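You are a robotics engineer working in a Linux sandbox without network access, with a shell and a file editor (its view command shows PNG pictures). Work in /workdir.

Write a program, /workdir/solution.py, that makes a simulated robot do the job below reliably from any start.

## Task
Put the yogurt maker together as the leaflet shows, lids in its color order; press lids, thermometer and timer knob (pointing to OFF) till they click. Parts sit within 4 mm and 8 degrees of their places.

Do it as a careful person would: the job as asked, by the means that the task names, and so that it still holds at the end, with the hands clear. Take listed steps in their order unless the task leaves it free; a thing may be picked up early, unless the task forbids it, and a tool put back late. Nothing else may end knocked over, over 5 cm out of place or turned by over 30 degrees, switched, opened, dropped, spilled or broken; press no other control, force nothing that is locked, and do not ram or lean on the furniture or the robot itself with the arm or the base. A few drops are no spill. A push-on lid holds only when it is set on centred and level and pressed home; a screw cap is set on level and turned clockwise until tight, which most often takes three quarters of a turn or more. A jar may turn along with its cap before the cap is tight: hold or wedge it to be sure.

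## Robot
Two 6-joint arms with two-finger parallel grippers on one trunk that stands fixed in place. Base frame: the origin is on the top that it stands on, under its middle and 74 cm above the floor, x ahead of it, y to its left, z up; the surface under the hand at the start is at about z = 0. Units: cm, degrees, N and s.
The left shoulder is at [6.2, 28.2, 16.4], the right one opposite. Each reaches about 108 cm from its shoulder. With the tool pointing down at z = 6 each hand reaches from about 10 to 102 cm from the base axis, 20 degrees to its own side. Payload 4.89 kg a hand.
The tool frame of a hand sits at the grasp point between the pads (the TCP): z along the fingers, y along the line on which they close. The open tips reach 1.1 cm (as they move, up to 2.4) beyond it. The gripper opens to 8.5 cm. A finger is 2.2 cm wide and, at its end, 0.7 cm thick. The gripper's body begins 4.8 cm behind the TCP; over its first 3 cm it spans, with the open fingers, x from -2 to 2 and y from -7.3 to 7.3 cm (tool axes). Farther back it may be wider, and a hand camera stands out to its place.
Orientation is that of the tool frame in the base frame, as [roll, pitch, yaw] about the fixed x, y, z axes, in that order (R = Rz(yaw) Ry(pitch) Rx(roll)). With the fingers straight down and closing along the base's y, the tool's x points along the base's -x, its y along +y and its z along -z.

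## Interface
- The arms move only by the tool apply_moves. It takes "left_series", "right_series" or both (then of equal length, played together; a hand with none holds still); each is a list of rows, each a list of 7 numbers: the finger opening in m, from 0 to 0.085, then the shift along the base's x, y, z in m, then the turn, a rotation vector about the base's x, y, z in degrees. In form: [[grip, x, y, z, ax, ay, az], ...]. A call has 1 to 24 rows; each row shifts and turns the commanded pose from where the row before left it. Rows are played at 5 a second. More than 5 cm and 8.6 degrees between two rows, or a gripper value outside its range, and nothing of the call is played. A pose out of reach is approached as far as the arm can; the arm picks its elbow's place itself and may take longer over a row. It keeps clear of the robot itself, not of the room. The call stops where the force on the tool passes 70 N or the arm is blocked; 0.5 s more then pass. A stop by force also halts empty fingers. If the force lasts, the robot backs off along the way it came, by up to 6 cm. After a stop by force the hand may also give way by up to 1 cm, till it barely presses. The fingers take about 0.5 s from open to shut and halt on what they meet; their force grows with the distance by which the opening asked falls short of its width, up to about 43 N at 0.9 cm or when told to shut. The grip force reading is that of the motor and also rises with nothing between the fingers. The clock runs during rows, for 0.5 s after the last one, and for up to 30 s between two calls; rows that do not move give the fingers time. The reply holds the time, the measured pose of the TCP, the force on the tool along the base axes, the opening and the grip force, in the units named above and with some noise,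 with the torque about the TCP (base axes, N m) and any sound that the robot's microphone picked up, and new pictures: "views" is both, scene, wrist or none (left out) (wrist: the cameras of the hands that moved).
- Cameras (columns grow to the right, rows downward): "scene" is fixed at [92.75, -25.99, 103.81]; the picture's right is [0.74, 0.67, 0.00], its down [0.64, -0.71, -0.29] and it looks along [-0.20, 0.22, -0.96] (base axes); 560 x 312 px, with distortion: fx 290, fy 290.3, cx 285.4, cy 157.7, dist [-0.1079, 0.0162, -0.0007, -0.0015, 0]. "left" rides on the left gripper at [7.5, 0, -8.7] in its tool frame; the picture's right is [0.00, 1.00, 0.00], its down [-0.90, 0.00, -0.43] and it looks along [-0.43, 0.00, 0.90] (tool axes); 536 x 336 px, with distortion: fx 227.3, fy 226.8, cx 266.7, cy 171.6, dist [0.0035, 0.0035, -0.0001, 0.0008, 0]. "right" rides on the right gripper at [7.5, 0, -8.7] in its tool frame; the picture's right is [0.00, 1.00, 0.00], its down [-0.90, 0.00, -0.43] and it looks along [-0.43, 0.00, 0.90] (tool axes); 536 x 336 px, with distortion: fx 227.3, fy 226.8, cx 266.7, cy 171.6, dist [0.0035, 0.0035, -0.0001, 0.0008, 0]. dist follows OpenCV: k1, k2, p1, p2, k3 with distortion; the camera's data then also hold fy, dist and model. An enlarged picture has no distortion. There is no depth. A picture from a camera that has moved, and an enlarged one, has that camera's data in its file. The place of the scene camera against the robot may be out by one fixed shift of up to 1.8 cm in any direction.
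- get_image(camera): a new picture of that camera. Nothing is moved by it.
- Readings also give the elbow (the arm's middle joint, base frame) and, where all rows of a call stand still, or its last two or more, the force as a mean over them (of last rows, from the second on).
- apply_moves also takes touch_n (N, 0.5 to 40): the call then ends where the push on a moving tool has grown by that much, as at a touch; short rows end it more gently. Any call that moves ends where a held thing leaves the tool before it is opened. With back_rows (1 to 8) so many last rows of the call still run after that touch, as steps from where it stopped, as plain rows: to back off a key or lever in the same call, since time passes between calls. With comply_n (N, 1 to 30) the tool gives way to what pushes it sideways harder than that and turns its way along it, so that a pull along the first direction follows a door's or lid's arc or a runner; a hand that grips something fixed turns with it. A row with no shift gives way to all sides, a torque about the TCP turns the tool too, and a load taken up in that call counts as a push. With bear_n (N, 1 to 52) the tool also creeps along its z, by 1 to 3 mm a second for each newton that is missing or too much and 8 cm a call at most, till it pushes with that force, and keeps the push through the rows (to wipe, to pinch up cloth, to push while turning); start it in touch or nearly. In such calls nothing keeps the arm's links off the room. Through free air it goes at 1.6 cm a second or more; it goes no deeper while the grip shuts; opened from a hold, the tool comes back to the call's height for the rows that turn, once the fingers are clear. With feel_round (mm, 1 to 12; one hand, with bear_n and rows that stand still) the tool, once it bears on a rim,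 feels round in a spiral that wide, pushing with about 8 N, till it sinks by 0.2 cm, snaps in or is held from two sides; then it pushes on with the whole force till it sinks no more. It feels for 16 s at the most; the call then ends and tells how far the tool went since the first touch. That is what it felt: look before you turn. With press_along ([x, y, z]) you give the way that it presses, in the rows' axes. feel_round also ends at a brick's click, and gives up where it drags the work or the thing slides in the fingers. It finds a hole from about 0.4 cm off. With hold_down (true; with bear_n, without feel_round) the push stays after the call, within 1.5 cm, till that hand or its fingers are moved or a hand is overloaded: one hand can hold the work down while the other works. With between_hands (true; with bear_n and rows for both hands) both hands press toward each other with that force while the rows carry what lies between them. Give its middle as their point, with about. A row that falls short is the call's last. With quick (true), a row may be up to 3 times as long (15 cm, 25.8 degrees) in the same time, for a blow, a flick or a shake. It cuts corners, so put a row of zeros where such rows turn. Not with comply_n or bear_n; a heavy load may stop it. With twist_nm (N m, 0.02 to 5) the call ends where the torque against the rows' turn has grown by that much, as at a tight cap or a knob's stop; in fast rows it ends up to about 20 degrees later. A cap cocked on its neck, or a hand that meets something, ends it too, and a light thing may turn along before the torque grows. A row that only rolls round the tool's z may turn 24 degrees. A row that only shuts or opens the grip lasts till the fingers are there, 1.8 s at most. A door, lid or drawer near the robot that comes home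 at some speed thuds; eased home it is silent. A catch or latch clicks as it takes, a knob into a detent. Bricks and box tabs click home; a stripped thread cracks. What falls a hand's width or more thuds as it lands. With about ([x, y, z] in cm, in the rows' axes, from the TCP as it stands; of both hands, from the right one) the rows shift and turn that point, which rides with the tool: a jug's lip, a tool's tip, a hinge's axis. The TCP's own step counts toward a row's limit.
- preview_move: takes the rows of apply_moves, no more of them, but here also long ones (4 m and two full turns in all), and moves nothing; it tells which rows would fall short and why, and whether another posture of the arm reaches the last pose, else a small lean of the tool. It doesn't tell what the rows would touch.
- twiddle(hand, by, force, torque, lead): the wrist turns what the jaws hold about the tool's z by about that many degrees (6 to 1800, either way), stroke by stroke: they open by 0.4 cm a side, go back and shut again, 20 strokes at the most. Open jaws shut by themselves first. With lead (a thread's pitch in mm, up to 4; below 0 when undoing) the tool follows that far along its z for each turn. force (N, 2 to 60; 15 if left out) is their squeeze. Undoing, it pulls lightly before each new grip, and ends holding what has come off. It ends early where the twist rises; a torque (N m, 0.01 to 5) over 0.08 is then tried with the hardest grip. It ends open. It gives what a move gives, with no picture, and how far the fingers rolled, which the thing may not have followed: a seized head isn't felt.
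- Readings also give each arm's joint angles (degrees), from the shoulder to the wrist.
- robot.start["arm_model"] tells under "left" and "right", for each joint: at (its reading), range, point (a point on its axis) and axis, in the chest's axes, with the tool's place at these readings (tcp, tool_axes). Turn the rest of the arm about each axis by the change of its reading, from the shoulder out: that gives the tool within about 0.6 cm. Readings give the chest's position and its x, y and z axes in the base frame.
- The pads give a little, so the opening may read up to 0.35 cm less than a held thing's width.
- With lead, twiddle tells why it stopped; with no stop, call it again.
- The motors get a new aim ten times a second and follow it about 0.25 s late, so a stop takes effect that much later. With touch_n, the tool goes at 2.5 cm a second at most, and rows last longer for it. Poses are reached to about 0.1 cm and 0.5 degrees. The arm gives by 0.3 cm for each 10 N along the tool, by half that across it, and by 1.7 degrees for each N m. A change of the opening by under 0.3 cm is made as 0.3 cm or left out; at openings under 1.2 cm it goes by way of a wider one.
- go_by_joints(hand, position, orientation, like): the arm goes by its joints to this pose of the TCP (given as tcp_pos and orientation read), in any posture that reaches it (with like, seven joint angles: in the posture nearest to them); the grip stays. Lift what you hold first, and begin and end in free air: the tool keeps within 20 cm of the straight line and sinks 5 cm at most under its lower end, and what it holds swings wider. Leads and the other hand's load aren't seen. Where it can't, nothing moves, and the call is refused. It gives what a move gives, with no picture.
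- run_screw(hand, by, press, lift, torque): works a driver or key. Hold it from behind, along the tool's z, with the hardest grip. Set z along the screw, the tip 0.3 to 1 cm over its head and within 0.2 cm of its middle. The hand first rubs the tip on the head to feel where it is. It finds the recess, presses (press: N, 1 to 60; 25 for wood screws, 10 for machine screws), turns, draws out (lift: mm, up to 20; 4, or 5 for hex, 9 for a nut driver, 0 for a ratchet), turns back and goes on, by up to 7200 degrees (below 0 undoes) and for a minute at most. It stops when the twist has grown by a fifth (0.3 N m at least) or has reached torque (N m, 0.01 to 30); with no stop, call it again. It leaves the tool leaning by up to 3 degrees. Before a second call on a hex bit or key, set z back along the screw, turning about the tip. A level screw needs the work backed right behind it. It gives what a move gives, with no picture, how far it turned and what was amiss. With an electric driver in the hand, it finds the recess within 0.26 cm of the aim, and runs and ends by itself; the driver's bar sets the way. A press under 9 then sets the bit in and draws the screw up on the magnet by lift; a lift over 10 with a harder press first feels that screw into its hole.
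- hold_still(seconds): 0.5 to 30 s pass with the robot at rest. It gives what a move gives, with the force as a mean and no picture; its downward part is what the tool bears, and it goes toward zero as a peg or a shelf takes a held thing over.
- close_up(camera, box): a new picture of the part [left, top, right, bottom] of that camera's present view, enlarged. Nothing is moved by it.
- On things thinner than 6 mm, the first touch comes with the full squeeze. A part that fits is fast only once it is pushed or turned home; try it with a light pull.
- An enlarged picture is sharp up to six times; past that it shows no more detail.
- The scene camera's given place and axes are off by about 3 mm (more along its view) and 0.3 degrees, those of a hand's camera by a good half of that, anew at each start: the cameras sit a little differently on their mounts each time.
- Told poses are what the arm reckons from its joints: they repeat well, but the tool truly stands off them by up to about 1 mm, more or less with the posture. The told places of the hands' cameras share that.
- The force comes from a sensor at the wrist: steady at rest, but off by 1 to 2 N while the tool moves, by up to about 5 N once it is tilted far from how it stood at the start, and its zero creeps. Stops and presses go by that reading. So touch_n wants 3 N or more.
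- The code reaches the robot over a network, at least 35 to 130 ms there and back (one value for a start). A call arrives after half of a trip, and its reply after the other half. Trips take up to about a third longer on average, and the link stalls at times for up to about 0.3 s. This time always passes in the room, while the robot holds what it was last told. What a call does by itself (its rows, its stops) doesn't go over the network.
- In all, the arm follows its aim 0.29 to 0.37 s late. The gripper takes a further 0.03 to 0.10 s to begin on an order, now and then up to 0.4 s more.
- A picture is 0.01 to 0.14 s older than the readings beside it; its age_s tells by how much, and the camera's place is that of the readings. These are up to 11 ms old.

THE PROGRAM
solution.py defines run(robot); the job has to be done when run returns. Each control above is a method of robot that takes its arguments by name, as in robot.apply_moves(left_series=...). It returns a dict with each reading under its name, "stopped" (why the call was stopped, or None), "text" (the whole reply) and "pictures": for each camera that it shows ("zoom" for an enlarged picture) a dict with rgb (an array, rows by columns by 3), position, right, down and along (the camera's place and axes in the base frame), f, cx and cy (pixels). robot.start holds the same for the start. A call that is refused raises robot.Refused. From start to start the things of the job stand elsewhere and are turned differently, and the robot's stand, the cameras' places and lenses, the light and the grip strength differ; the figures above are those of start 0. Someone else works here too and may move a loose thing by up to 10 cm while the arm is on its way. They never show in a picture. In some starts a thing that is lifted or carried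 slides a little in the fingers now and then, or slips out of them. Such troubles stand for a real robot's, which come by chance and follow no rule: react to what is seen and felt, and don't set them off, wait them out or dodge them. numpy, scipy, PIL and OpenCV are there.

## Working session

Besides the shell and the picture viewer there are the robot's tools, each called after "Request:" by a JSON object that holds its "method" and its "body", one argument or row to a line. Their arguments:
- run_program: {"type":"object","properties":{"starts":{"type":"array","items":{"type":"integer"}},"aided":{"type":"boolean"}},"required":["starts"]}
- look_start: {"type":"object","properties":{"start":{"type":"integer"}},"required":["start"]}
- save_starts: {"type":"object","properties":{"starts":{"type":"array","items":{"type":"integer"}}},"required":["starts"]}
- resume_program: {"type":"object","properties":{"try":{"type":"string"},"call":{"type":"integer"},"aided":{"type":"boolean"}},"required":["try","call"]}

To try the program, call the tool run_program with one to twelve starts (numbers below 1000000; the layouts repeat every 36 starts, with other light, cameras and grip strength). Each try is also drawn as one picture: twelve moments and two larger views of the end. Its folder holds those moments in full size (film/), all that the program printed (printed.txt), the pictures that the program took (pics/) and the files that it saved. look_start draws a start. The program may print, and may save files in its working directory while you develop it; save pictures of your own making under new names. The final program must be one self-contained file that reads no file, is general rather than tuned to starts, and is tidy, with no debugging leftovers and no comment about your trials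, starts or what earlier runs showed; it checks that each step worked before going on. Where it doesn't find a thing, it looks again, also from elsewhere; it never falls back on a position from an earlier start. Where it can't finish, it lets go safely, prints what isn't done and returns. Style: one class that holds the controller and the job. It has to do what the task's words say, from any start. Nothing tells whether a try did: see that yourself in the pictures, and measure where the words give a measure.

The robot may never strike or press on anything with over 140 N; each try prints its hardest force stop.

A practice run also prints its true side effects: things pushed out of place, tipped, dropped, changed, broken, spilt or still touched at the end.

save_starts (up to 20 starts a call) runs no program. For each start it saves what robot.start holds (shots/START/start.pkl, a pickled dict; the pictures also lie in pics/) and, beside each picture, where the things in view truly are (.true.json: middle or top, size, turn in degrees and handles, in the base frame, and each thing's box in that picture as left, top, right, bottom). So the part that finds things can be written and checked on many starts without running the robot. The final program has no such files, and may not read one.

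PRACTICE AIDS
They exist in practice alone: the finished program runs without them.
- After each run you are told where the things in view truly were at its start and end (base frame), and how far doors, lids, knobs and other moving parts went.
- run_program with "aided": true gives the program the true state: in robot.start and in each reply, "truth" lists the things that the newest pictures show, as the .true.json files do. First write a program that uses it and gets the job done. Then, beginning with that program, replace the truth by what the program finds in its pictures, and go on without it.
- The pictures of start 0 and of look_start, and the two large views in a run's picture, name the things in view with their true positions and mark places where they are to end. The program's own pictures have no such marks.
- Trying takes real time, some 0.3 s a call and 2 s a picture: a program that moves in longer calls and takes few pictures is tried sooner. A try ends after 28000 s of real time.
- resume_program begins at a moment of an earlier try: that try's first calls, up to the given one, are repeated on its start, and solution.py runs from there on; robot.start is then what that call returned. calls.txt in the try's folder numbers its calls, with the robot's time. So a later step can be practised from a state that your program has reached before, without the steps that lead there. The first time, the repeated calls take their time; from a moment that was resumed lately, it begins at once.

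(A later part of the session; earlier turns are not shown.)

```bash
cd /workdir && cat src/30_shapes.py src/40_sight.py
```

```text
    # ---------------------------------------------------------------- shapes

    @staticmethod
    def ring(radius, z, centre=(0, 0), count=40):
        """Points, tangents and outward directions of a level circle."""
        a = (np.arange(count) + 0.5) * 2 * np.pi / count
        out = np.stack([np.cos(a), np.sin(a), 0 * a], 1)
        return np.array([*centre, z]) + radius * out, np.cross(UP, out), out

    @staticmethod
    def line(start, end, out, spacing):
        start, end = np.array(start, float), np.array(end, float)
        length = np.linalg.norm(end - start)
        count = max(1, int(round(length / spacing)))
        points = start + np.outer((np.arange(count) + 0.5) / count, end - start)
        return points, np.tile((end - start) / length, (count, 1)), np.tile(out, (count, 1))

    def oblong(self, x0, x1, y0, y1, z, spacing, corner=0.2):
        sides = [self.line((x0 + corner, y, z), (x1 - corner, y, z), (0.0, s, 0.0), spacing)
                 for y, s in ((y0, -1), (y1, 1))]
        sides += [self.line((x, y0 + corner, z), (x, y1 - corner, z), (s, 0.0, 0.0), spacing)
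                  for x, s in ((x0, -1), (x1, 1))]
        return tuple(np.concatenate(a) for a in zip(*sides))

    @staticmethod
    def wall_shown(curve, eye):
        return np.einsum("ij,ij->i", curve[2], eye - curve[0]) > 0

    @staticmethod
    def only(curve, keep):
        return tuple(a[keep] for a in curve)

    def skirt(self, curve, eye, depth):
        """The outline of a wall that hangs from a curve: its foot where it faces the eye."""
        return curve[0] - np.outer(self.wall_shown(curve, eye) * depth, UP), curve[1], curve[2]

    def flanks(self, radius, z0, z1, eye, centre=(0, 0), spacing=0.25):
        """The two straight outlines of an upright cylinder."""
        d = eye[:2] - centre
        swing = np.arccos(min(1.0, radius / max(np.linalg.norm(d), 1e-6)))
        sides = []
        for a in np.arctan2(d[1], d[0]) + np.array([-swing, swing]):
            out = np.array([np.cos(a), np.sin(a), 0.0])
            foot = np.array([*centre, 0.0]) + radius * out
            sides.append(self.line(foot + z0 * UP, foot + z1 * UP, out, spacing))
        both = tuple(np.concatenate(a) for a in zip(*sides))
        return self.only(both, np.full(len(both[0]), np.linalg.norm(d) > 0.2 * abs(eye[2] - z1)))

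    def drum(self, radius, z0, z1, eye, centre=(0, 0), count=40, fillet=0.0, face=False):
        """The outline of an upright cylinder with rounded edges; with face, all its nearer end too."""
        near, far, sign = (z1, z0, 1) if eye[2] > (z0 + z1) / 2 else (z0, z1, -1)
        end = self.ring(radius - fillet, near - sign * fillet, centre, count)
        points, tangents, outs = self.skirt(end, eye, near - far - 2 * sign * fillet)
        normals = np.cross(tangents, eye - points) * sign
        points = points + fillet * normals / np.linalg.norm(normals, axis=1, keepdims=True)
        curves = [(points, tangents, outs), self.flanks(radius, z0 + fillet, z1 - fillet, eye, centre)]
        if face:
            edge = self.ring(radius - 0.3 * fillet, near - 0.3 * sign * fillet, centre, count)
            curves.append(self.only(edge, self.wall_shown(edge, eye)))
        return tuple(np.concatenate(a) for a in zip(*curves))

    def outline(self, kind, eye, fine=True):
        """The edges of a part as seen from an eye in its frame: points, tangents, outsides, tints."""
        if kind == "base":
            inner = self.oblong(-11.6, 11.6, -8.1, 8.1, RIM_Z, 0.8, 0.8)
            curves = [(self.skirt(self.oblong(-11.99, 11.99, -8.49, 8.49, RIM_Z, 0.8, 0.4), eye, 0.7), "green"),
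                      (self.skirt((inner[0], inner[1], -inner[2]), eye, 0.55), "green")]
            hidden = -8.5 - max(0.0, eye[1] + 8.5) * (RIM_Z - PANEL_Z) / (eye[2] - RIM_Z) - 0.2
            for (x0, y0, x1, y1), out, tint in PANEL_EDGES:
                edge = self.line((x0, y0, PANEL_Z - 0.02), (x1, y1, PANEL_Z - 0.02), (*out, 0.0), 0.45)
                curves.append((self.only(edge, edge[0][:, 1] < hidden), tint))
        elif kind == "shaft":
            curves = [(self.ring(PIN_R, SHAFT_H, count=24), "any")]
        elif kind == "rack":
            rims = [self.ring(HOLE_R, PLATE_H, hole, 28) for hole in HOLES]
            rims = [(p, t, -o) for p, t, o in rims] + [self.oblong(-10.6, 10.6, -7.1, 7.1, PLATE_H, 0.7)]
            curves = [(self.skirt(c, eye, PLATE_T), "any") for c in rims]
        elif kind == "knob":
            curves = [(self.drum(KNOB_R, 0, KNOB_H, eye, count=60, fillet=0.25), "dark"),
                      (self.oblong(0.075, 1.31, -0.156, 0.156, KNOB_H - 0.01, 0.06, 0.08), "light")]
        elif kind == "jar":
            points, tangents, outs = self.ring(MOUTH_R, JAR_H, count=50)
            sideways = np.cross(tangents, eye - points)
            sideways /= np.linalg.norm(sideways, axis=1, keepdims=True)
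            curves = [((points + side * BEAD_R * sideways, tangents, side * sideways), "any") for side in (1, -1)]
            walls = self.drum(JAR_R, 0, 5.2, eye, count=60, fillet=0.38), self.drum(BODY_R, FOOT_0, 5.2, eye, fillet=FOOT_F)
            curves += [(self.only(wall, (wall[0][:, 2] < top) & fine), "any") for wall, top in zip(walls, (4.5, 2.0))]
        elif kind in LABELS:
            face = self.ring(LID_R - 0.074, LID_H + 0.03, count=60)
            curves = [(self.drum(LID_R, 0, LID_H, eye, count=60, fillet=0.05), kind),
                      (self.only(face, self.wall_shown(face, eye)), "light")]
        elif kind == "cover":
            curves = [(self.drum(HANDLE_R, COVER_H - 0.15, HANDLE_H, eye, fillet=0.2), "green"),
                      (self.drum(GROMMET_R, COVER_H, GROMMET_H, eye, (GROMMET_X, 0)), "dark")]
        elif kind == "holder":
            curves = [(self.flanks(HOLDER_R, 0.6, HOLDER_H - 0.3, eye), "dark"),
                      (self.ring(BORE_R, HOLDER_H, count=16), "dark"),
                      (self.ring(HOLDER_R, HOLDER_H, count=20), "any")]
        elif kind == "grommet":
            curves = [(self.drum(GROMMET_R, COVER_H - GROMMET_H, 0, eye), "dark")]
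        elif kind == "dial":
            tick = self.oblong(1.065, 1.38, -0.045, 0.045, 0.0, 0.08, 0.02)
            curves = [(tuple(a @ turn("z", angle).T for a in tick), "dark") for angle in np.arange(-45, 226, 22.5)]
            curves.append((self.ring(0.16, 0.074, count=16), "dark"))
        else:
            stem = self.flanks(STEM_R, -HEAD_H - STEM_L + 0.3, -HEAD_H - 0.1, eye, spacing=0.2)
            if eye[2] > -HEAD_H:
                behind = (-HEAD_H - stem[0][:, 2]) / (eye[2] - stem[0][:, 2]) * np.linalg.norm(eye[:2])
                stem = self.only(stem, behind > HEAD_R + 0.2)
            curves = [(self.drum(HEAD_R, -HEAD_H, 0, eye, fillet=0.1, face=True), "any"), (stem, "any")]
        points, tangents, outs = (np.concatenate([c[k] for c, _ in curves]) for k in range(3))
        return points, tangents, outs, np.concatenate([np.full(len(c[0]), t, object) for c, t in curves])

    def patches(self, kind, lying):
        """Places on a part that show (+1) or lack (-1) a colour, in groups of equal weight."""
        def disc(radius, z, centre=(0, 0)):
            return np.concatenate([self.ring(radius * k, z, centre, n)[0] for k, n in ((0.35, 3), (0.75, 8))])

        def round_(radius, z, centre=(0, 0)):
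            return self.ring(radius, z, centre, 12)[0]

        if kind == "base":
            groups = [(self.oblong(-11.8, 11.8, -8.3, 8.3, RIM_Z, 2.5)[0], "green", 1),
                      (self.oblong(-10.6, 10.6, -7.1, 7.1, RIM_Z, 4)[0], "green", -1),
                      (self.line((3, -11.6, PANEL_Z), (11, -11.6, PANEL_Z), UP, 1.5)[0], "green", 1)]
            return groups + [(self.line((a, -11.65, PANEL_Z), (b, -11.65, PANEL_Z), UP, 0.9)[0], colour, 1)
                             for colour, (a, b) in LABELS.items()]
        if kind == "rack":
            plate = [(x, y, PLATE_H) for x in (-10, -3.6, 3.6, 10) for y in (-6.4, -3.9, 3.9, 6.4)]
            plate += [(x, 0, PLATE_H) for x in (-9.5, -7.2, 0, 7.2, 9.5)]
            holes = np.concatenate([self.ring(1.7, PLATE_H, hole, 4)[0] for hole in HOLES])
            return [(np.array(plate), "hole", -1), (holes, "hole", 1)]
        if kind == "knob":
            return [(disc(KNOB_R, KNOB_H), "dark", 1), (round_(KNOB_R + 1.0, KNOB_H), "dark", -1),
                    (self.line((0.3, 0, KNOB_H), (1.3, 0, KNOB_H), UP, 0.25)[0], "line", 1)]
        if kind == "jar" and lying:
            return [(self.ring(MOUTH_R, JAR_H, count=20)[0], "line", 1),
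                    (np.concatenate([self.ring(1.2, z, count=4)[0] for z in (1, 3, 5)]), "glass", 1)]
        if kind == "jar":
            return [(self.ring(MOUTH_R, JAR_H, count=28)[0], "line", 1),
                    (self.ring(MOUTH_R, JAR_H, count=20)[0], "line", 1), (round_(1.4, JAR_H), "line", -1)]
        if kind in LABELS:
            return [(disc(LID_R, LID_H), kind, 1), (round_(LID_R - 0.35, LID_H), kind, 1),
                    (round_(LID_R + 0.9, LID_H), kind, -1)]
        if kind == "cover":
            return [(disc(HANDLE_R, HANDLE_H), "green", 1), (round_(HANDLE_R + 1.6, HANDLE_H), "green", -1),
                    (self.ring(0.62, GROMMET_H, (GROMMET_X, 0), 8)[0], "dark", 1),
                    (round_(GROMMET_R + 0.8, GROMMET_H, (GROMMET_X, 0)), "dark", -1)]
        if kind == "holder":
            return [(self.ring(0.08, HOLDER_H, count=3)[0], "spot", 1), (round_(0.56, HOLDER_H), "spot", -1)]
        return [(np.concatenate([self.ring(0.9, -HEAD_H / 2, count=6)[0], [-2 * UP]]), "busy", 1)]

    # ---------------------------------------------------------------- seeing

    def make_view(self, hand, picture, tool, gap):
        """A picture with its camera, the tool's pose and a mask of what the fingers leave free."""
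        axes = np.stack([picture["right"], picture["down"], picture["along"]], 1)
        view = SimpleNamespace(
            hand=hand, rgb=np.asarray(picture["rgb"], np.float32), tool=tool, gap=gap,
            told=frame(picture["position"], Rotation.from_matrix(axes).as_matrix()),
            focal=np.array([picture["f"], picture.get("fy", picture["f"])]),
            centre=np.array([picture["cx"], picture["cy"]]), dist=picture.get("dist"))
        view.pose = view.told @ self.mount[hand]
        view.free = np.zeros(view.rgb.shape[:2], np.uint8)
        view.free[2:-2, 2:-2] = 1
        tip, half = tip_reach(gap), gap / 2
        for side in (-1, 1):
            for x, y0, y1, z0, z1 in ((1.2, half - 0.1, half + 0.85, tip - 4, tip + 0.1),
                                      (1.0, half, half + 1.35, tip - 4, tip - 0.8),
                                      (1.8, half - 0.1, half + 3.4, -5.2, tip - 3.9), (1.8, 0, 8, -7, -5)):
                self.hide(view, carry(tool, [(a, side * b, c) for a in (-x, x) for b in (y0, y1) for c in (z0, z1)]))
        return view

    def hide(self, view, points):
        """Marks the picture as not to be trusted within the hull of some points."""
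        pixels = np.clip(self.project(view, points), -4000, 4000).astype(np.int32)
        cv2.fillConvexPoly(view.free, cv2.convexHull(pixels), 0)

    @staticmethod
    def project(view, points, pose=None):
        pose = view.pose if pose is None else pose
        local = (points - pose[:3, 3]) @ pose[:3, :3]
        flat = local[..., :2] / np.maximum(local[..., 2:], 0.5)
        if view.dist is not None:
            k1, k2, p1, p2 = view.dist[:4]
            x, y = np.clip(flat[..., 0], -3, 3), np.clip(flat[..., 1], -3, 3)
            r2 = x * x + y * y
            gain = 1 + k1 * r2 + k2 * r2 * r2
            flat = np.stack([x * gain + 2 * p1 * x * y + p2 * (r2 + 2 * x * x),
                             y * gain + 2 * p2 * x * y + p1 * (r2 + 2 * y * y)], -1)
        return flat * view.focal + view.centre

    @staticmethod
    def sample(image, pixels):
        pixels = np.asarray(pixels, np.float32)
        flat = pixels.reshape(len(pixels), -1, 2)
        values = cv2.remap(image, flat[..., 0], flat[..., 1], cv2.INTER_LINEAR)
        return values.reshape(pixels.shape[:-1] + image.shape[2:])

    def plan_view(self, view, place, xs, ys):
        """The picture laid out on the x-y plane of a pose, and where it can be trusted."""
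        points = carry(place, np.stack([*np.meshgrid(xs, ys), np.zeros((len(ys), len(xs)))], -1))
        pixels = self.project(view, points)
        ratio = view.focal[0] * (xs[1] - xs[0]) / abs((view.pose[:3, 3] - place[:3, 3]) @ place[:3, 2])
        rgb = cv2.GaussianBlur(view.rgb, (0, 0), 0.4 * ratio) if ratio > 1.5 else view.rgb
        return self.sample(rgb, pixels), self.sample(view.free, pixels).astype(np.float32)

    @staticmethod
    def cue(name, rgb, cell):
        """How much each cell of a plan view shows a colour or a kind of mark, from 0 to 1."""
        log = np.log(cv2.GaussianBlur(rgb, (0, 0), 0.6) + 8)
        a, b, level = log[..., 0] - log[..., 1], log[..., 2] - log[..., 1], log.mean(2)
        if name == "green":
            return ramp(-a - b, 0.06, 0.13) * ramp(b - a, -0.3, -0.18)
        if name == "red":
            return ramp(a + b, 0.06, 0.18) * ramp(a, 0.1, 0.2)
        if name == "blue":
            return ramp(b - a, 0.13, 0.24)
        if name == "yellow":
            return ramp(a - b, 0.15, 0.28) * ramp(-0.5 * b - a, -0.02, 0.04)
        if name == "busy":
            return ramp(np.sqrt(np.abs(cv2.cornerMinEigenVal(level, int(1.6 / cell)))), 0.0, 0.055)
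        if name in ("cos", "sin"):
            gx, gy = cv2.Sobel(log, -1, 1, 0) / 8, cv2.Sobel(log, -1, 0, 1) / 8
            power = (gx * gx + gy * gy).mean(2) + 0.018 ** 2
            field = (gx * gx - gy * gy if name == "cos" else 2 * gx * gy).mean(2) / power
            return cv2.GaussianBlur(field, (0, 0), 0.7)
        width, operation, low, high = {"line": (0.8, cv2.MORPH_TOPHAT, 0.04, 0.16),
                                       "glass": (8.0, cv2.MORPH_TOPHAT, 0.03, 0.15),
                                       "spot": (1.0, cv2.MORPH_BLACKHAT, 0.15, 0.5),
                                       "hole": (6.5, cv2.MORPH_BLACKHAT, 0.1, 0.3),
                                       "dark": (4.6, cv2.MORPH_BLACKHAT, 0.25, 0.55)}[name]
        size = 2 * int(round(width / cell / 2)) + 1
        kernel = cv2.getStructuringElement(cv2.MORPH_ELLIPSE if size < 15 else cv2.MORPH_RECT, (size, size))
        return ramp(cv2.morphologyEx(level, operation, kernel), low, high)

    def search(self, views, kind, stances, centre, reach, count=1, spacing=2.0):
        """The best matches of a part about a centre, as (score, pose); stances give height and rotation."""
        cell, rim = (0.25, 20) if kind in ("base", "rack") else (0.125, 9 if kind in ("cover", "jar") else 6)
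        inner, pad = int(reach / cell), int(rim / cell)
        size, steps = 2 * inner + 1, np.arange(-inner - pad, inner + pad + 1) * cell
        plans, layers = {}, {}

        def layer(k, level, name):
            if (k, level) not in plans:
                plans[k, level] = self.plan_view(views[k], frame((*centre[:2], level * 0.2)), steps, steps)
            if (k, level, name) not in layers:
                rgb, free = plans[k, level]
                values = self.cue(name, rgb, cell)
                if name in ("cos", "sin"):
                    layers[k, level, name] = values * cv2.erode(free, np.ones((5, 5)))
                else:
                    layers[k, level, name] = (2 * values - 1) * free
            return layers[k, level, name]

        def add(total, k, point, name, weight):
            column, row = np.round(point[:2] / cell).astype(int) + pad
            window = layer(k, int(round(point[2] / 0.2)), name)[row:row + size, column:column + size]
            total += np.float32(weight) * window

        best, which = np.full((size, size), -9, np.float32), np.zeros((size, size), int)
        for index, stance in enumerate(stances):
            total, groups = np.zeros((size, size), np.float32), self.patches(kind, tipped(stance))
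            for k, view in enumerate(views):
                for points, name, sign in groups:
                    for point in carry(stance, points):
                        add(total, k, point, name, sign / len(points))
                eye = view.pose[:3, 3] - (*centre[:2], 0)
                points, tangents = self.outline(kind, carry(inverse(stance), eye), fine=tipped(stance))[:2]
                pick = np.linspace(0, len(points) - 1, 40 if cell < 0.2 else 70).astype(int)
                for point, tangent in zip(carry(stance, points[pick]), tangents[pick] @ stance[:3, :3].T):
                    flat = tangent[:2] - tangent[2] * (eye - point)[:2] / (eye - point)[2]
                    angle = 2 * np.arctan2(flat[1], flat[0])
                    add(total, k, point, "cos", -np.cos(angle) / len(pick))
                    add(total, k, point, "sin", -np.sin(angle) / len(pick))
            total /= len(views) * (len(groups) + 1)
            which[total > best] = index
            best = np.maximum(best, total)
        found = []
        for _ in range(count):
            row, column = np.unravel_index(np.argmax(best), best.shape)
            shift = (centre[0] + (column - inner) * cell, centre[1] + (row - inner) * cell, 0)
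            found.append((float(best[row, column]), frame(shift) @ stances[which[row, column]]))
            cv2.circle(best, (int(column), int(row)), int(spacing / cell), -9, -1)
        return found

    def trace(self, view, kind, pose, reach):
        """Looks for the part's edges in a picture, within a reach (cm) of where a pose puts them."""
        points, tangents, outs, tints = self.outline(kind, carry(inverse(pose), view.pose[:3, 3]))
        pixels = self.project(view, carry(pose, points))
        along = self.project(view, carry(pose, points + 0.01 * tangents)) - pixels
        outward = self.project(view, carry(pose, points + 0.01 * outs)) - pixels
        along /= np.linalg.norm(along, axis=1, keepdims=True) + 1e-9
        across = along[:, ::-1] * (1, -1)
        across *= np.where(np.sum(across * outward, 1, keepdims=True) < 0, -1, 1)
        scale = view.focal[0] / np.linalg.norm(carry(pose, points.mean(0)) - view.pose[:3, 3])
        span = max(reach * scale, 1.5)
        offsets = np.arange(-int(2 * span + 6), int(2 * span + 6) + 1) * 0.5
        grid = (pixels[:, None, None] + offsets[None, :, None, None] * across[:, None, None]
                + np.array([-1.2, 0, 1.2])[None, None, :, None] * along[:, None, None])
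        profiles = self.sample(view.rgb, grid).mean(2)
        free = cv2.erode(self.sample(view.free, grid[:, :, 1]), np.ones((1, 5))) > 0
        if kind in LABELS:
            profiles[tints == kind] *= 130 / (profiles[tints == kind].mean(2, keepdims=True) + 15)
        slope = -2 * gaussian_filter1d(profiles, 1.8, 1, order=1)
        response = np.where((tints == "any")[:, None], np.sqrt(np.mean(slope ** 2, 2)),
                            np.einsum("nsc,nc->ns", slope, np.array([TINT[t] for t in tints], np.float32)))
        response = np.maximum(response, 0)
        peak = np.zeros_like(free)
        peak[:, 1:-1] = (response[:, 1:-1] > response[:, :-2]) & (response[:, 1:-1] >= response[:, 2:])
        peak &= free & (np.abs(offsets) <= span)
        merit = np.sqrt(response) * peak * np.exp(-0.7 * (offsets / span) ** 2)
        rows, k = np.arange(len(points)), np.clip(np.argmax(merit, 1), 1, len(offsets) - 2)
        before, top, after = (response[rows, k + d] for d in (-1, 0, 1))
        offset = offsets[k] + 0.25 * (after - before) / np.maximum(2 * top - before - after, 1e-6)
        seen = free[:, np.abs(offsets) <= 1].all(1)
        trust = ramp(top, 1.0, 3.5) * (merit[rows, k] > 0) * seen
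        offset = np.where(trust > 0, offset, 0)
        return SimpleNamespace(points=points, pixels=pixels, across=across, offset=offset, trust=trust, seen=seen,
                               scale=scale, support=peak * ramp(response, 0.7, 12.0) ** 0.5)

    def vote(self, views, kind, pose, freedom, axes):
        """The pose, within some freedom of a given one, whose edges find the most support in some pictures."""
        points = self.outline(kind, carry(inverse(pose), views[0].pose[:3, 3]))[0]
        size = np.linalg.norm(points - points.mean(0), axis=1).max()
        loose = np.array(freedom) > 0
        trials = np.random.default_rng(0).uniform(-1, 1, (min(20000, 300 * 3 ** loose.sum()), 6)).astype(np.float32)
        for share in (1.0, 0.3):
            limit, pivot = share * np.array(freedom), carry(pose, points.mean(0))
            probes = [nudged(pose, 0.1 * step, axes, pivot) for step in np.diag(limit)]
            score = -0.01 * share * len(views) * (trials ** 2 @ loose)
            for view in views:
                t = self.trace(view, kind, pose, np.linalg.norm(limit[:3]) + size * np.radians(limit[3:].max()))
                moved = np.array([self.project(view, carry(probe, t.points)) for probe in probes])
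                slopes = np.sum((moved - t.pixels) * t.across, 2).astype(np.float32) / 0.1
                blur = max(1.5, 2.4 * np.mean(np.linalg.norm(slopes, axis=0)) / len(trials) ** (1 / loose.sum()))
                support = np.minimum(gaussian_filter1d(t.support, blur, 1) * blur * 2.5, 1)
                width = support.shape[1]
                columns = np.clip(np.rint(2 * trials @ slopes).astype(int) + width // 2, 0, width - 1)
                score += support[np.arange(len(support)), columns].mean(1)
            pose = nudged(pose, limit * trials[np.argmax(score)], axes, pivot)
        return pose

    def refine(self, views, kind, start, freedom, axes=np.eye(3), mount=False):
        """Fits a part's pose to its edges in some pictures, and on request the camera's mount too.

        freedom limits the shift along and the turn about each of the axes. The result holds the
        pose, the share of the outline that is in view and the share of that which was found.
        """
        spread = np.array([*freedom, *[0.17 * mount] * 6], float)
        loose = spread > 0
        if not mount:
            start = self.vote(views, kind, start, freedom, axes)
        pivot = carry(start, self.outline(kind, carry(inverse(start), views[0].pose[:3, 3]))[0].mean(0))

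        def unpack(x):
            full = np.zeros(12)
            full[loose] = x * spread[loose]
            return nudged(start, full[:6], axes, pivot), nudged(np.eye(4), full[6:], np.eye(3), np.zeros(3))

        def misfit(x):
            pose, camera = unpack(x)
            errors = []
            for view, t in zip(views, traces):
                pixels = self.project(view, carry(pose, t.points), view.told @ camera if mount else None)
                error = (np.sum((pixels - t.pixels) * t.across, 1) - t.offset) / (0.25 * reach * t.scale + 0.15)
                errors.append(t.trust * np.sign(error) * np.sqrt(np.log1p(error * error)))
            return np.concatenate(errors + [0.5 * x])

        x = np.zeros(loose.sum())
        for reach in (0.8, 0.8, 0.5, 0.5, 0.3, 0.15, 0.1, 0) if mount else (0.09, 0.09, 0):
            pose, camera = unpack(x)
            if mount:
                for view in views:
                    view.pose = view.told @ camera
            traces = [self.trace(view, kind, pose, reach or 0.1) for view in views]
            if reach:
                x = least_squares(misfit, x, method="lm", xtol=1e-4, ftol=1e-5, max_nfev=300).x
        seen = np.concatenate([t.seen for t in traces])
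        hits = np.concatenate([t.trust * (np.abs(t.offset) < max(1.0, 0.05 * t.scale)) for t in traces])
        return SimpleNamespace(pose=pose, mount=camera, seen=seen.mean(), match=hits.sum() / max(seen.sum(), 1))
```

```bash
cd /workdir && cat src/45_find.py
```

```text
    def look(self, at=None, span=0.0):
        """A picture of the working hand's camera, if wanted enlarged to a span (cm) about a point."""
        hand, lens, zoom = self.hand, self.lens[self.hand], 1.0
        if at is not None:
            camera = self.tool() @ inverse(lens.tool) @ lens.told
            size = np.array(lens.free.shape[::-1], float)
            zoom = min(size[1] * np.linalg.norm(at - camera[:3, 3]) / (span * lens.focal[1]), 4.0)
        if zoom > 1.15:
            half = size / (2 * zoom)
            middle = np.clip(self.project(lens, np.asarray(at), camera), half, size - half)
            box = np.round([*(middle - half), *(middle + half)]).astype(int).tolist()
            picture = self.robot.close_up(camera=hand, box=box)["pictures"]["zoom"]
        else:
            picture = self.robot.get_image(camera=hand)["pictures"][hand]
        return self.make_view(hand, picture, self.tool(), self.gap())

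    def close_look(self, kind, pose):
        down, span = {"thermometer": (1.5, 9), "jar": (2, 10), "knob": (0, 5)}.get(kind, (0, 7.5))
        return self.look(carry(pose, (0, 0, GRASP[kind][3] - down)), 30 if kind in LARGE else span)

    def look_round(self, point, yaws, span=None):
        """Pictures of a point from some sides, with the hand above it."""
        views = []
        for yaw in yaws:
            self.travel(self.above(frame(point + 14 * UP, downward(yaw))))
            views.append(self.look(point, span) if span else self.look())
        return views

    # ---------------------------------------------------------------- finding

    @staticmethod
    def stances(kind, z=TRAY_Z):
        """The ways in which a part may stand on a surface; the thermometer stands in its holder."""
        span, step = {"base": (360, 3), "rack": (180, 3), "cover": (360, 2.5), "knob": (360, 12)}.get(kind, (1, 1))
        z += (HOLDER_H + HEAD_H - 0.1) * (kind == "thermometer")
        return [frame((0, 0, z), yaw=yaw) for yaw in np.arange(0, span, step)]

    def tumbles(self, kind):
        """The ways in which a part may stand or lie on its tray."""
        rests = {"thermometer": ((90, HEAD_R), (68, 2.05), (145, 0.5), (180, 0.0)), "jar": ((90, JAR_R),)}
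        return self.stances(kind) + [
            frame((0, 0, TRAY_Z + height), turn("z", yaw) @ turn("y", lean))
            for lean, height in rests.get(kind, ()) for yaw in np.arange(0, 360, {145: 15, 180: 360}.get(lean, 7.5))]

    def by_needle(self, view, pose):
        """A thermometer's pose, turned about its stem as the red needle in a picture tells."""
        rings = np.stack([self.ring(radius, 0.05, count=120)[0] for radius in (0.45, 0.6, 0.75)])
        rgb = self.sample(view.rgb, self.project(view, carry(pose, rings))) + 8
        redness = gaussian_filter1d(np.log(rgb[..., 0] / rgb[..., 1]).mean(0), 1.5, mode="wrap")
        return pose @ frame(yaw=3 * (np.argmax(redness) + 0.5) - NEEDLE_AT)

    def examine(self, views, kind, guess, reach=0.5, rise=0.0):
        """Fits a resting part near a guess, up to a reach (cm) off it and a rise above or below it."""
        if tipped(guess):
            axes = turn("z", heading(guess[:3, 1]) - 90)
            return self.refine(views, kind, guess, (reach, reach, rise, 0, 12 * rise, 8), axes)
        if kind == "thermometer":
            fit = self.refine(views, kind, guess, (reach, reach, rise, 0, 0, 0))
            for spin in (13, 8):
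                fit = self.refine(views, "dial", self.by_needle(views[0], fit.pose), (reach, reach, rise, 0, 0, spin))
            return fit
        return self.refine(views, kind, guess, (reach, reach, rise, 0, 0, SPIN.get(kind, 0)))

    def measure(self, view, kind, guess, reach=0.5):
        """The pose of a part that rests near a guess."""
        fit = self.examine([view], kind, guess, reach)
        return self.need(fit.pose if fit.match > MATCH and fit.seen > 0.1 else None, f"the {kind} is not where it was")

    def find_base(self):
        """Finds the base, and on its known shape how each hand's camera sits on its mount."""
        for shift in (0, 8, -8):
            views = []
            for self.hand in ("left", "right"):
                self.travel(frame((52 + shift, (30 - abs(shift)) * SIDE[self.hand], 36), downward(0)))
                views.append(self.look())
            score, self.base.pose = self.search(views, "base", self.stances("base", 0.0), (57, 0), 24)[0]
            if score > 0.3 and all(self.calibrate(far) for far in views):
                return
        raise RuntimeError("the base is not in sight")

    def calibrate(self, far):
        self.use(far.hand)
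        near = []
        for yaw in (0, 110, -110):
            self.travel(frame((*self.base.pose[:2, 3], 21), downward(yaw)))
            near.append(self.look())
        start = self.search(near, "base", self.stances("base", 0.0), self.base.pose[:2, 3], 11)[0][1]
        fit = self.refine(near + [far], "base", start, (1, 1, 0, 0, 0, 3), mount=True)
        self.base.pose, self.mount[far.hand] = fit.pose, fit.mount
        return fit.match > 0.7

    def check_base(self, yaw=0.0):
        """Measures the base anew from above, by its cover once that is on; what is fitted has moved along."""
        mark = next((part for part in self.fitted if part.kind == "cover"), self.base)
        self.travel(self.above(frame(mark.pose[:3, 3] + 18 * UP, downward(yaw))))
        view, kind, place = self.look(), mark.kind, mark.pose[:3, 3]
        guesses = mark.pose, self.search([view], kind, self.stances(kind, place[2]), place, 12)[0][1]
        best = max((self.examine([view], kind, guess) for guess in guesses), key=lambda fit: fit.match)
        self.need(best.match > MATCH, f"the {kind} is not where it was")
        change = best.pose @ inverse(mark.pose)
        for thing in (self.base, *self.fitted):
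            thing.pose = change @ thing.pose

    def survey(self):
        """Lists the parts that lie loose on the working hand's side of the base, each time from other places."""
        hand = self.hand
        centre = self.base.pose[:2, 3] + (4, 30 * SIDE[hand])
        views, (ahead, swing) = [], next(self.vantages[hand])
        for way in (-1, 1):
            self.travel(frame((centre[0] + ahead, centre[1] - 4 * way, 32), downward(90 * way + swing)))
            views.append(self.look())
            self.hide(views[-1], carry(self.base.pose, self.hull("base")))
        placed = [part for part in self.loose if part.hand == hand and apart(part.pose, self.base.pose) < 14]
        self.loose = [part for part in self.loose if part.hand != hand]

        def missing(kind):
            return STOCK[hand][kind] - sum(part.kind == kind for part in self.loose + self.fitted)

        def note(part):
            self.loose.append(part)
            for view in views:
                self.hide(view, carry(part.pose, self.hull(part.kind)))

        for kind in STOCK[hand]:
            if kind != "thermometer":
                for score, pose in self.search(views, kind, self.stances(kind), centre, 22, missing(kind)):
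                    if score > (0.35 if kind == "holder" else 0.6):
                        note(SimpleNamespace(kind=kind, pose=pose, hand=hand))
        for part in placed:
            if missing(part.kind) and self.sight(part):
                note(part)
        for kind in STOCK[hand]:
            if missing(kind) and kind != "holder":
                poses = [pose for _, pose in self.search(views, kind, self.tumbles(kind), centre, 22, 6, 5.0)]
                if kind != "thermometer":
                    poses.sort(key=lambda pose: -self.examine(views, kind, pose, 0.9, 0.8).match)
                for part in (SimpleNamespace(kind=kind, pose=pose, hand=hand) for pose in poses[:4]):
                    if missing(kind) and self.sight(part) and all(apart(part.pose, other.pose) > 2 for other in self.loose if other.kind == kind):
                        note(part)

    def sight(self, part, yaw=0.0):
        """Measures a loose part from above, in doubt from three sides; tells whether it is there."""
        kind, place, fit = part.kind, part.pose[:3, 3], None
        if kind != "thermometer" and not tipped(part.pose):
            top = place + GRASP[kind][3] * UP
            self.travel(self.above(frame(top + (14 if kind in LARGE else 9) * UP, downward(yaw))))
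            views = [self.look(top, 30 if kind in LARGE else 14)]
            fit = self.examine(views, kind, self.search(views, kind, self.stances(kind, place[2]), place, 2.5)[0][1])
        if fit is None or 0.33 < fit.match < SURE:
            middle = carry(part.pose, self.hull(kind).mean(0))
            views = self.look_round(middle - UP, (-110, 0, 110), 30 if kind in LARGE else 18)
            stances = self.tumbles(kind) + [frame(place[2] * UP, part.pose[:3, :3])]
            found = self.search(views, kind, stances, place, 6 if kind == "thermometer" else 3.5, 4, 1.0)
            fit = max((self.examine(views, kind, pose) for _, pose in found), key=lambda fit: fit.match)
            raised = self.examine(views, kind, fit.pose, 0.9, 0.8)
            fit = raised if raised.match > fit.match + 0.1 else fit
        if fit.match > MATCH:
            part.pose = fit.pose
        return fit.match > MATCH

    # ---------------------------------------------------------------- room

    def bulk(self, kind):
        """Points on the upper edges of a part."""
        if kind == "base":
            curves = [self.oblong(-12, 12, -8.5, 8.5, RIM_Z, 0.5), self.oblong(-11.6, 11.6, -8.1, 8.1, RIM_Z, 0.5)]
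        elif kind == "rack":
            curves = [self.oblong(-10.6, 10.6, -7.1, 7.1, PLATE_H, 0.5)]
            curves += [self.ring(0.7, POST_H, (x, 0), 8) for x in (-3.6, 3.6)]
        elif kind == "cover":
            curves = [self.oblong(-11.4, 11.4, -7.9, 7.9, COVER_H, 0.5), self.ring(HANDLE_R, HANDLE_H)]
        elif kind == "thermometer":
            curves = [self.ring(HEAD_R, 0), self.ring(HEAD_R, -HEAD_H), self.line(-UP, -5.2 * UP, UP, 0.4)]
        elif kind == "jar":
            curves = [self.ring(JAR_R, z) for z in np.linspace(0, JAR_H, 6)]
        else:
            curves = [self.ring(*{"knob": (KNOB_R, KNOB_H), "holder": (HOLDER_R, HOLDER_H)}.get(kind, (LID_R, LID_H)))]
        return np.concatenate([curve[0] for curve in curves])

    def hull(self, kind):
        """Points that enclose a part."""
        top = self.bulk(kind)
        return top if kind in TIPPED else np.concatenate([top, top * (1.03, 1.03, 0)])

    def obstacles(self, but=None):
        things = [thing for thing in [self.base] + self.loose + self.fitted if thing is not but]
        return np.concatenate([carry(thing.pose, self.bulk(thing.kind)) for thing in things] + self.snags)

    @staticmethod
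    def clearance(tool, opening, points):
        """The least distance of the gripper from some points, on its way to a pose along its own axis."""
        x, y, z = carry(inverse(tool), points).T
        half, tip = opening / 2, tip_reach(opening - 1.3)
        boxes = ((-1.1, 1.1, half + 0.8, tip), (-1.1, 1.1, half + 1.3, tip - 1), (-2, 2, half + 3.2, tip - 4),
                 (-2, 2, 7.3, -4.8), (-4.2, 4.2, 4.2, -7.8), (3, 10.5, 3, -6.5))
        least = 9.0
        for x0, x1, side, front in boxes:
            outside = np.stack([np.maximum(x0 - x, x - x1), np.abs(y) - side, z - front])
            least = min(least, np.min(np.linalg.norm(np.maximum(outside, 0), axis=0) + np.minimum(outside.max(0), 0)))
        return float(least)

    def merit(self, tool, opening, points):
        """How good a tool pose is: room counts most, then an easy wrist."""
        room = min(self.clearance(tool, opening, points), carry(tool, (10.5, 0, -6.5))[2] - 1.5)
        return min(room, 0.3) * 4 + min(room, 1.2) - abs(self.yaw(tool)) / 400 - self.strain(tool)
```

```bash
cd /workdir && cat src/50_job.py
```

```text
    # ---------------------------------------------------------------- taking

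    @staticmethod
    def grasp_pose(kind, pose, yaw):
        width, _, tips, _ = GRASP[kind]
        return frame(carry(pose, (0, 0, tips)) + tip_reach(width) * UP, downward(yaw))

    def plan(self, part, seat):
        """The hand's yaws for taking an upright part and for setting it on its seat."""
        kind, points = part.kind, self.obstacles(part)

        def taking(yaw):
            return self.merit(self.grasp_pose(kind, part.pose, yaw), GRASP[kind][1], points)

        def setting(yaw):
            tool = self.grasp_pose(kind, seat, yaw)
            stretch = apart(tool @ frame((-LOOKOUT, 0, 0)), frame((*ARM_AXIS * (1, SIDE[self.hand]), 0))) - 84
            return self.merit(tool, GRASP[kind][1] - 0.5, points) - 0.3 * max(0.0, stretch)

        if kind in ROUND:
            yaws = np.arange(-150.0, 151, 5)
            return max(yaws, key=taking), max(yaws, key=setting)
        own, wanted = heading(part.pose[:3, 0]), heading(seat[:3, 0])
        across = {"rack": (0, 180), "knob": (75, 105, 255, 285), "cover": (180,)}.get(kind, np.arange(0, 360, 10))
        pairs = [(wrap(own + a), wrap(wanted + a + flip)) for a in across for flip in (0, 180 * (kind == "rack"))]
        return max(pairs, key=lambda pair: taking(pair[0]) + setting(pair[1]))

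    def take(self, part, tool, width, opening, depth):
        """Closes in on a part along the tool's axis from a depth away and grips it."""
        kind, before = part.kind, part.pose
        self.grip[self.hand] = opening
        self.travel(backed(tool, depth))
        part.pose = self.measure(self.close_look(kind, before), kind, before)
        tool = frame(part.pose[:3, 3] - before[:3, 3]) @ tool
        self.settle(backed(tool, depth))
        if self.feel(tool) > 0.25:
            self.snags.append(carry(self.tool(), [(0, side * (opening / 2 + 0.4), tip_reach(opening)) for side in (-1, 1)]))
            raise RuntimeError(f"the fingers met something at the {kind}")
        self.fingers(width - 1.0)
        self.need(abs(self.gap() - width) < min(0.4, 0.7 * width), f"the {kind} is not between the pads")
        fit = self.examine([self.close_look(kind, part.pose)], kind, part.pose)
        if fit.seen > (0.3 if tipped(part.pose) else 0.15):
            part.pose = self.need(fit.pose if fit.match > MATCH else None, f"the {kind} is held askew")
        self.load = SimpleNamespace(
            part=part, held=inverse(self.tool()) @ part.pose, width=self.gap(), opening=opening, taken=self.tool(),
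            shape="dial" if kind == "thermometer" and not tipped(part.pose) else kind)

    def pick(self, part, seat):
        """Takes an upright part; gives the tool's rotation for setting it down."""
        width, opening, tips, top = GRASP[part.kind]
        yaw, final = self.plan(part, seat)
        self.take(part, self.grasp_pose(part.kind, part.pose, yaw), width, opening, top - tips + 1.0)
        return downward(final)

    def check_load(self):
        """Measures the held part in the fingers anew, as it may have slid."""
        load, tool = self.load, self.tool()
        kind, pose = load.part.kind, tool @ load.held
        view, spin = self.close_look(kind, pose), SPIN.get(kind, 0) * (load.shape != "thermometer")
        fit = self.refine([view], load.shape, pose, (0.3, 0.15, 0, 0, 0, spin), tool[:3, :3])
        if fit.match < 0.75 or apart(fit.pose, pose) > 0.1:
            for lean, margin in ((0, 0.05), (8, 0.12)):
                slid = self.refine([view], load.shape, pose, (0.6, 0.15, 1.0, 0, lean, spin), tool[:3, :3])
                fit = slid if slid.match > fit.match + margin else fit
        if fit.seen > 0.15:
            self.need(fit.match > MATCH, f"the {kind} has slid in the fingers")
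            load.held = inverse(tool) @ fit.pose

    # ---------------------------------------------------------------- setting down

    def aim(self, seat, rotation, any_turn=False):
        """The tool's pose, near a rotation, that puts the held part on a seat."""
        kind, held = self.load.part.kind, self.load.held
        wanted = seat[:3, :3].T @ rotation @ held[:3, :3]
        spin = heading((wanted[0, 0] + wanted[1, 1], wanted[1, 0] - wanted[0, 1]))
        if not any_turn and kind not in ROUND:
            spin = 180 * round(spin / 180) * (kind == "rack")
        return seat @ frame(yaw=spin) @ inverse(held)

    def let_go(self):
        load, self.load = self.load, None
        load.part.pose = self.tool() @ load.held
        self.fingers(load.opening - 0.5)

    def leave_on(self, seat):
        """Lets the held part go on a seat and draws the hand back."""
        part = self.load.part
        self.let_go()
        part.pose = frame((*seat[:2, 3], part.pose[2, 3]), seat[:3, :3])
        self.go(backed(self.tool(), 6))

    def put_back(self):
        """Lowers the held part where it was taken till it bears, and lets it go."""
        part, taken = self.load.part, self.load.taken
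        origin = part.pose
        if apart(self.tool(), taken) > 0.5:
            self.go(self.above(self.tool()), self.above(taken))
        self.sink(taken[2, 3])
        self.let_go()
        part.pose = origin

    def press(self, part):
        """Presses on a part's top with the shut finger tips, ever harder, till it clicks."""
        pad = frame(carry(part.pose, (0, 0, GRASP[part.kind][3])) + tip_reach(0) * UP, downward(self.yaw(self.tool())))
        self.fingers(0)
        self.go(lifted(pad, 1.2))
        self.settle(lifted(pad, 1.2))
        rest = self.force()
        self.need(self.feel(lifted(pad, -0.8), pace=0.2) > 0.1, f"the {part.kind} is not under the finger tips")
        for _ in range(22):
            if self.snapped or self.force() - rest > 50 or self.play([[0, 0, -0.1, 0, 0, 0]] * 2):
                break
        part.pose = lifted(part.pose, self.tool()[2, 3] - pad[2, 3])
        self.play([[0, 0, 0.4, 0, 0, 0]] * 8)
        self.need(self.snapped, f"the {part.kind} did not click")

    def find_seat(self, host, place):
        """Measures the part that the held one goes onto, past the held one; gives the seat."""
        kind = self.load.part.kind
        view = self.close_look("jar", host.pose) if host.kind == "jar" else self.look()
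        self.hide(view, carry(view.tool @ self.load.held, self.hull(kind)))
        host.pose = self.measure(view, host.kind, host.pose)
        if kind not in SOCKET:
            return host.pose @ place
        socket, depth = SOCKET[kind]
        mouth = lifted(host.pose @ place, -depth)
        return lifted(self.measure(self.look(mouth[:3, 3], 7), socket, mouth, 0.3), depth)

    def sink(self, level, floor=TRAY_Z):
        """Lowers the tool till it bears, but hardly past a level and with its tips off a floor; gives its height over the level."""
        tool = self.tool()
        tips = carry(tool, [(x, 0, tip_reach(self.gap())) for x in (-1.1, 1.1)])[:, 2].min()
        self.feel(lifted(tool, max(level - 0.6 - tool[2, 3], floor + 0.12 - tips)))
        return self.tool()[2, 3] - level

    def enter(self, host, place, rotation):
        """Carries the held part to its seat and lowers it till it bears; gives the seat."""
        kind, leant = self.load.part.kind, rotation[2, 2] > -0.9
        entry, slack, floor = ENTRY[kind], SLACK.get(kind, 0.5), PANEL_Z if kind == "knob" else WELL_Z
        self.go(lifted(self.tool(), 2.5), pace=0.7)
        for _ in range(3):
            seat = host.pose @ place
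            lookout = lifted(self.aim(seat, rotation, leant), entry + 4)
            if kind not in LARGE and not leant:
                lookout[:2, 3] -= LOOKOUT * downward(self.yaw(lookout))[:2, 0]
            self.travel(self.above(lookout))
            self.check_load()
            if kind not in LARGE:
                seat = self.find_seat(host, place)
            brink = lifted(self.aim(seat, rotation, leant), entry + 0.7)
            self.go(self.above(brink))
            if self.feel(brink, 5.0, 0.45) > 0.3:
                continue
            self.check_load()
            goal = self.aim(seat, rotation, leant)
            self.settle(lifted(goal, entry + 0.7))
            left = self.sink(goal[2, 3], floor)
            if slack < left < entry + 0.4:
                self.play([STILL] * 3, bear_n=8, feel_round=3, press_along=[0, 0, -1])
                left = self.sink(goal[2, 3], floor)
            if left < slack:
                return seat
        raise RuntimeError(f"the {kind} does not go onto its seat")

    def set_down(self, spot, goal):
        """Sets the held part on a free spot, which a tool pose puts it on."""
        part = self.load.part
        self.go(lifted(self.tool(), 2.5), pace=0.7)
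        self.travel(lifted(goal, 1.5))
        self.sink(goal[2, 3])
        self.let_go()
        part.pose = spot
        self.go(backed(self.tool(), 5))
        self.need(self.sight(part), f"the {part.kind} is not where it was set down")

    def lay_out(self, part, spot):
        """Takes a tipped part from above and lays it on a spot."""
        points, move = self.obstacles(part), spot @ inverse(part.pose)
        along, lean = heading(part.pose[:3, 1]) - 90, (tilt(part.pose) - 90) / 2
        ways = [(frame(carry(part.pose, (0, 0, z)) - (tip_reach(width) - 0.6) * turned[:, 2], turned), width)
                for z, width in TIPPED[part.kind][2] if lean < 10 or z < -HEAD_H
                for turned in (leaning(along, lean), leaning(along + 180, -lean))]
        tool, width = max(ways, key=lambda way: way[1] / 10 + sum(
            self.merit(pose, way[1] + 1.2, points) for pose in (way[0], move @ way[0])))
        self.take(part, tool, width, width + 1.2, 4.5)
        self.set_down(spot, spot @ inverse(self.load.held))

    def stand_up(self, part, host, place):
        """Takes a tipped part with a leaning hand; stands a jar on its tray, the thermometer in the grommet."""
        points, emptied = self.obstacles(part), self.emptied[self.hand]
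        radius, towards, ((z, width), *_) = TIPPED[part.kind]
        free = max([np.mean(emptied, 0), *emptied], key=lambda xy: min(7.0, np.linalg.norm(points[:, :2] - xy, axis=1).min()))
        spot = frame((*free, TRAY_Z + radius), turn("z", towards) @ turn("y", 90)) @ frame(-z * UP)
        if apart(part.pose, spot) > 3 or abs(wrap(heading(part.pose[:3, 2]) - towards)) > 30 or tilt(part.pose) > 100:
            self.lay_out(part, spot)
        turned = leaning(heading(part.pose[:3, 2]), 45)
        middle = carry(part.pose, z * UP) + 0.15 * UP
        self.take(part, frame(middle - (tip_reach(width) - 1.1) * turned[:, 2], turned), width, width + 1.6, radius + 2.3)
        if part.kind == "jar":
            spot = frame((*free, TRAY_Z))
            self.set_down(spot, self.aim(spot, leaning(0, -45)))
        else:
            seat = lifted(host.pose @ place, 1.5)
            rotation = max((leaning(yaw, -45) for yaw in np.arange(-150, 151, 30)),
                           key=lambda r: self.merit(self.aim(seat, r, True), 5.0, points) + r[1, 0])
            self.leave_on(self.enter(host, place, rotation))
            self.need(self.sight(part), "the thermometer is not in the grommet")
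        self.need(not tipped(part.pose), f"the {part.kind} does not stand")

    # ---------------------------------------------------------------- the job

    @staticmethod
    def sits(part, seat):
        """Whether a part is on a seat, or as near to it as it gets unpressed."""
        spin = abs(wrap(heading(part.pose[:3, 0]) - heading(seat[:3, 0])))
        spin = 0 if part.kind in ROUND else min(spin, 180 - spin) if part.kind == "rack" else spin
        return (apart(part.pose, seat) < (0.6 if part.kind in ("thermometer", *LABELS) else 0.35) and tilt(part.pose) < 5 and spin < 4
                and abs(part.pose[2, 3] - seat[2, 3]) < max(0.5, SLACK.get(part.kind, 0)))

    def put(self, part, host, place):
        """Sets a loose part on its seat. The grommet holds a stem fast, so the thermometer is only turned in it."""
        kind, seat = part.kind, host.pose @ place
        if kind != "thermometer" and part.pose[2, 3] < 1:
            self.emptied[self.hand].append(part.pose[:2, 3])
        if tipped(part.pose):
            self.stand_up(part, host, place)
        rotation = self.pick(part, seat)
        self.snapped = False
        if kind == "thermometer" and apart(part.pose, seat) < 1.0:
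            seat = frame(part.pose[:3, 3], seat[:3, :3])
            goal = self.aim(seat, rotation)
            self.go(goal)
            self.settle(goal)
        else:
            seat = self.enter(host, place, rotation)
        self.leave_on(seat)
        part.pose = self.measure(self.close_look(kind, part.pose), kind, part.pose)
        self.need(self.sits(part, host.pose @ place), f"the {kind} is not on its seat")

    def choose(self, kind):
        """The loose part of a kind that is nearest to the base; tipped ones come last."""
        if not any(part.kind == kind for part in self.loose):
            self.survey()
        return self.need(min((part for part in self.loose if part.kind == kind), default=None,
                             key=lambda part: (tipped(part.pose), apart(part.pose, self.base.pose))), f"no {kind} is in sight")

    def fit(self, kind, host, place):
        """Fits a part of a kind to a place on its host, and presses it home if it is one that clicks."""
        self.use("right" if kind in STOCK["right"] else "left")
        self.snapped, self.snags = False, []
        for attempt in range(7):
            try:
                part = self.choose(kind)
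                self.grip[self.hand] = GRASP[kind][1]
                yaws = (0, 0) if tipped(part.pose) else self.plan(part, host.pose @ place)
                if kind in LARGE or attempt > 1:
                    self.check_base(yaws[1])
                if not self.sight(part, yaws[0]):
                    self.survey()
                    continue
                if not self.sits(part, host.pose @ place):
                    self.put(part, host, place)
                if kind in SNAPS and not self.snapped:
                    self.press(part)
                self.loose = [other for other in self.loose if other is not part]
                self.fitted.append(part)
                return part
            except (RuntimeError, self.robot.Refused) as trouble:
                print("Trying again:", trouble)
                self.withdraw()
        raise RuntimeError("gave up on the " + kind)

    def withdraw(self):
        """Sets down what is held, opens the fingers and rises."""
        try:
            if self.load:
                self.put_back()
        except RuntimeError:
            if self.load:
                self.sink(tip_reach(0) + TRAY_Z + 1.0)
                self.let_go()
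        self.fingers(max(self.grip[self.hand], self.gap() + 1.0))
        self.play(self.steps(self.tool(), backed(self.tool(), 4), 1.5))

    def assemble(self):
        self.find_base()
        base = self.base
        self.fit("knob", base, frame((*SHAFT, PANEL_Z), yaw=180))
        rack = self.fit("rack", base, frame((0, 0, WELL_Z)))
        jars = [self.fit("jar", rack, frame((*hole, 0))) for hole in HOLES]
        jars.sort(key=lambda jar: jar.pose[:3, 3] @ base.pose[:3, 0])
        for jar, colour in zip(jars, ["red", "red", "yellow", "yellow", "blue", "blue"]):
            self.fit(colour, jar, frame((0, 0, JAR_H - LID_SINK)))
        cover = self.fit("cover", base, frame((0, 0, LEDGE_Z)))
        self.fit("thermometer", cover, frame((GROMMET_X, 0, GROMMET_H + HEAD_H)))

    def run(self):
        try:
            self.assemble()
        except (RuntimeError, self.robot.Refused) as trouble:
            wanted = [kind for stock in STOCK.values() for kind, count in stock.items() for _ in range(count)]
            for kind in ["holder"] + [part.kind for part in self.fitted]:
                wanted.remove(kind)
            print(f"Not finished: {trouble}. Not fitted: {', '.join(wanted)}.")
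        for self.hand in (self.hand, OTHER[self.hand]):
            try:
                self.travel(frame((55, 28 * SIDE[self.hand], 36), downward(0)))
            except (RuntimeError, self.robot.Refused) as trouble:
                print(f"The {self.hand} hand stays where it is: {trouble}.")


def run(robot):
    YogurtMakerJob(robot).run()
```

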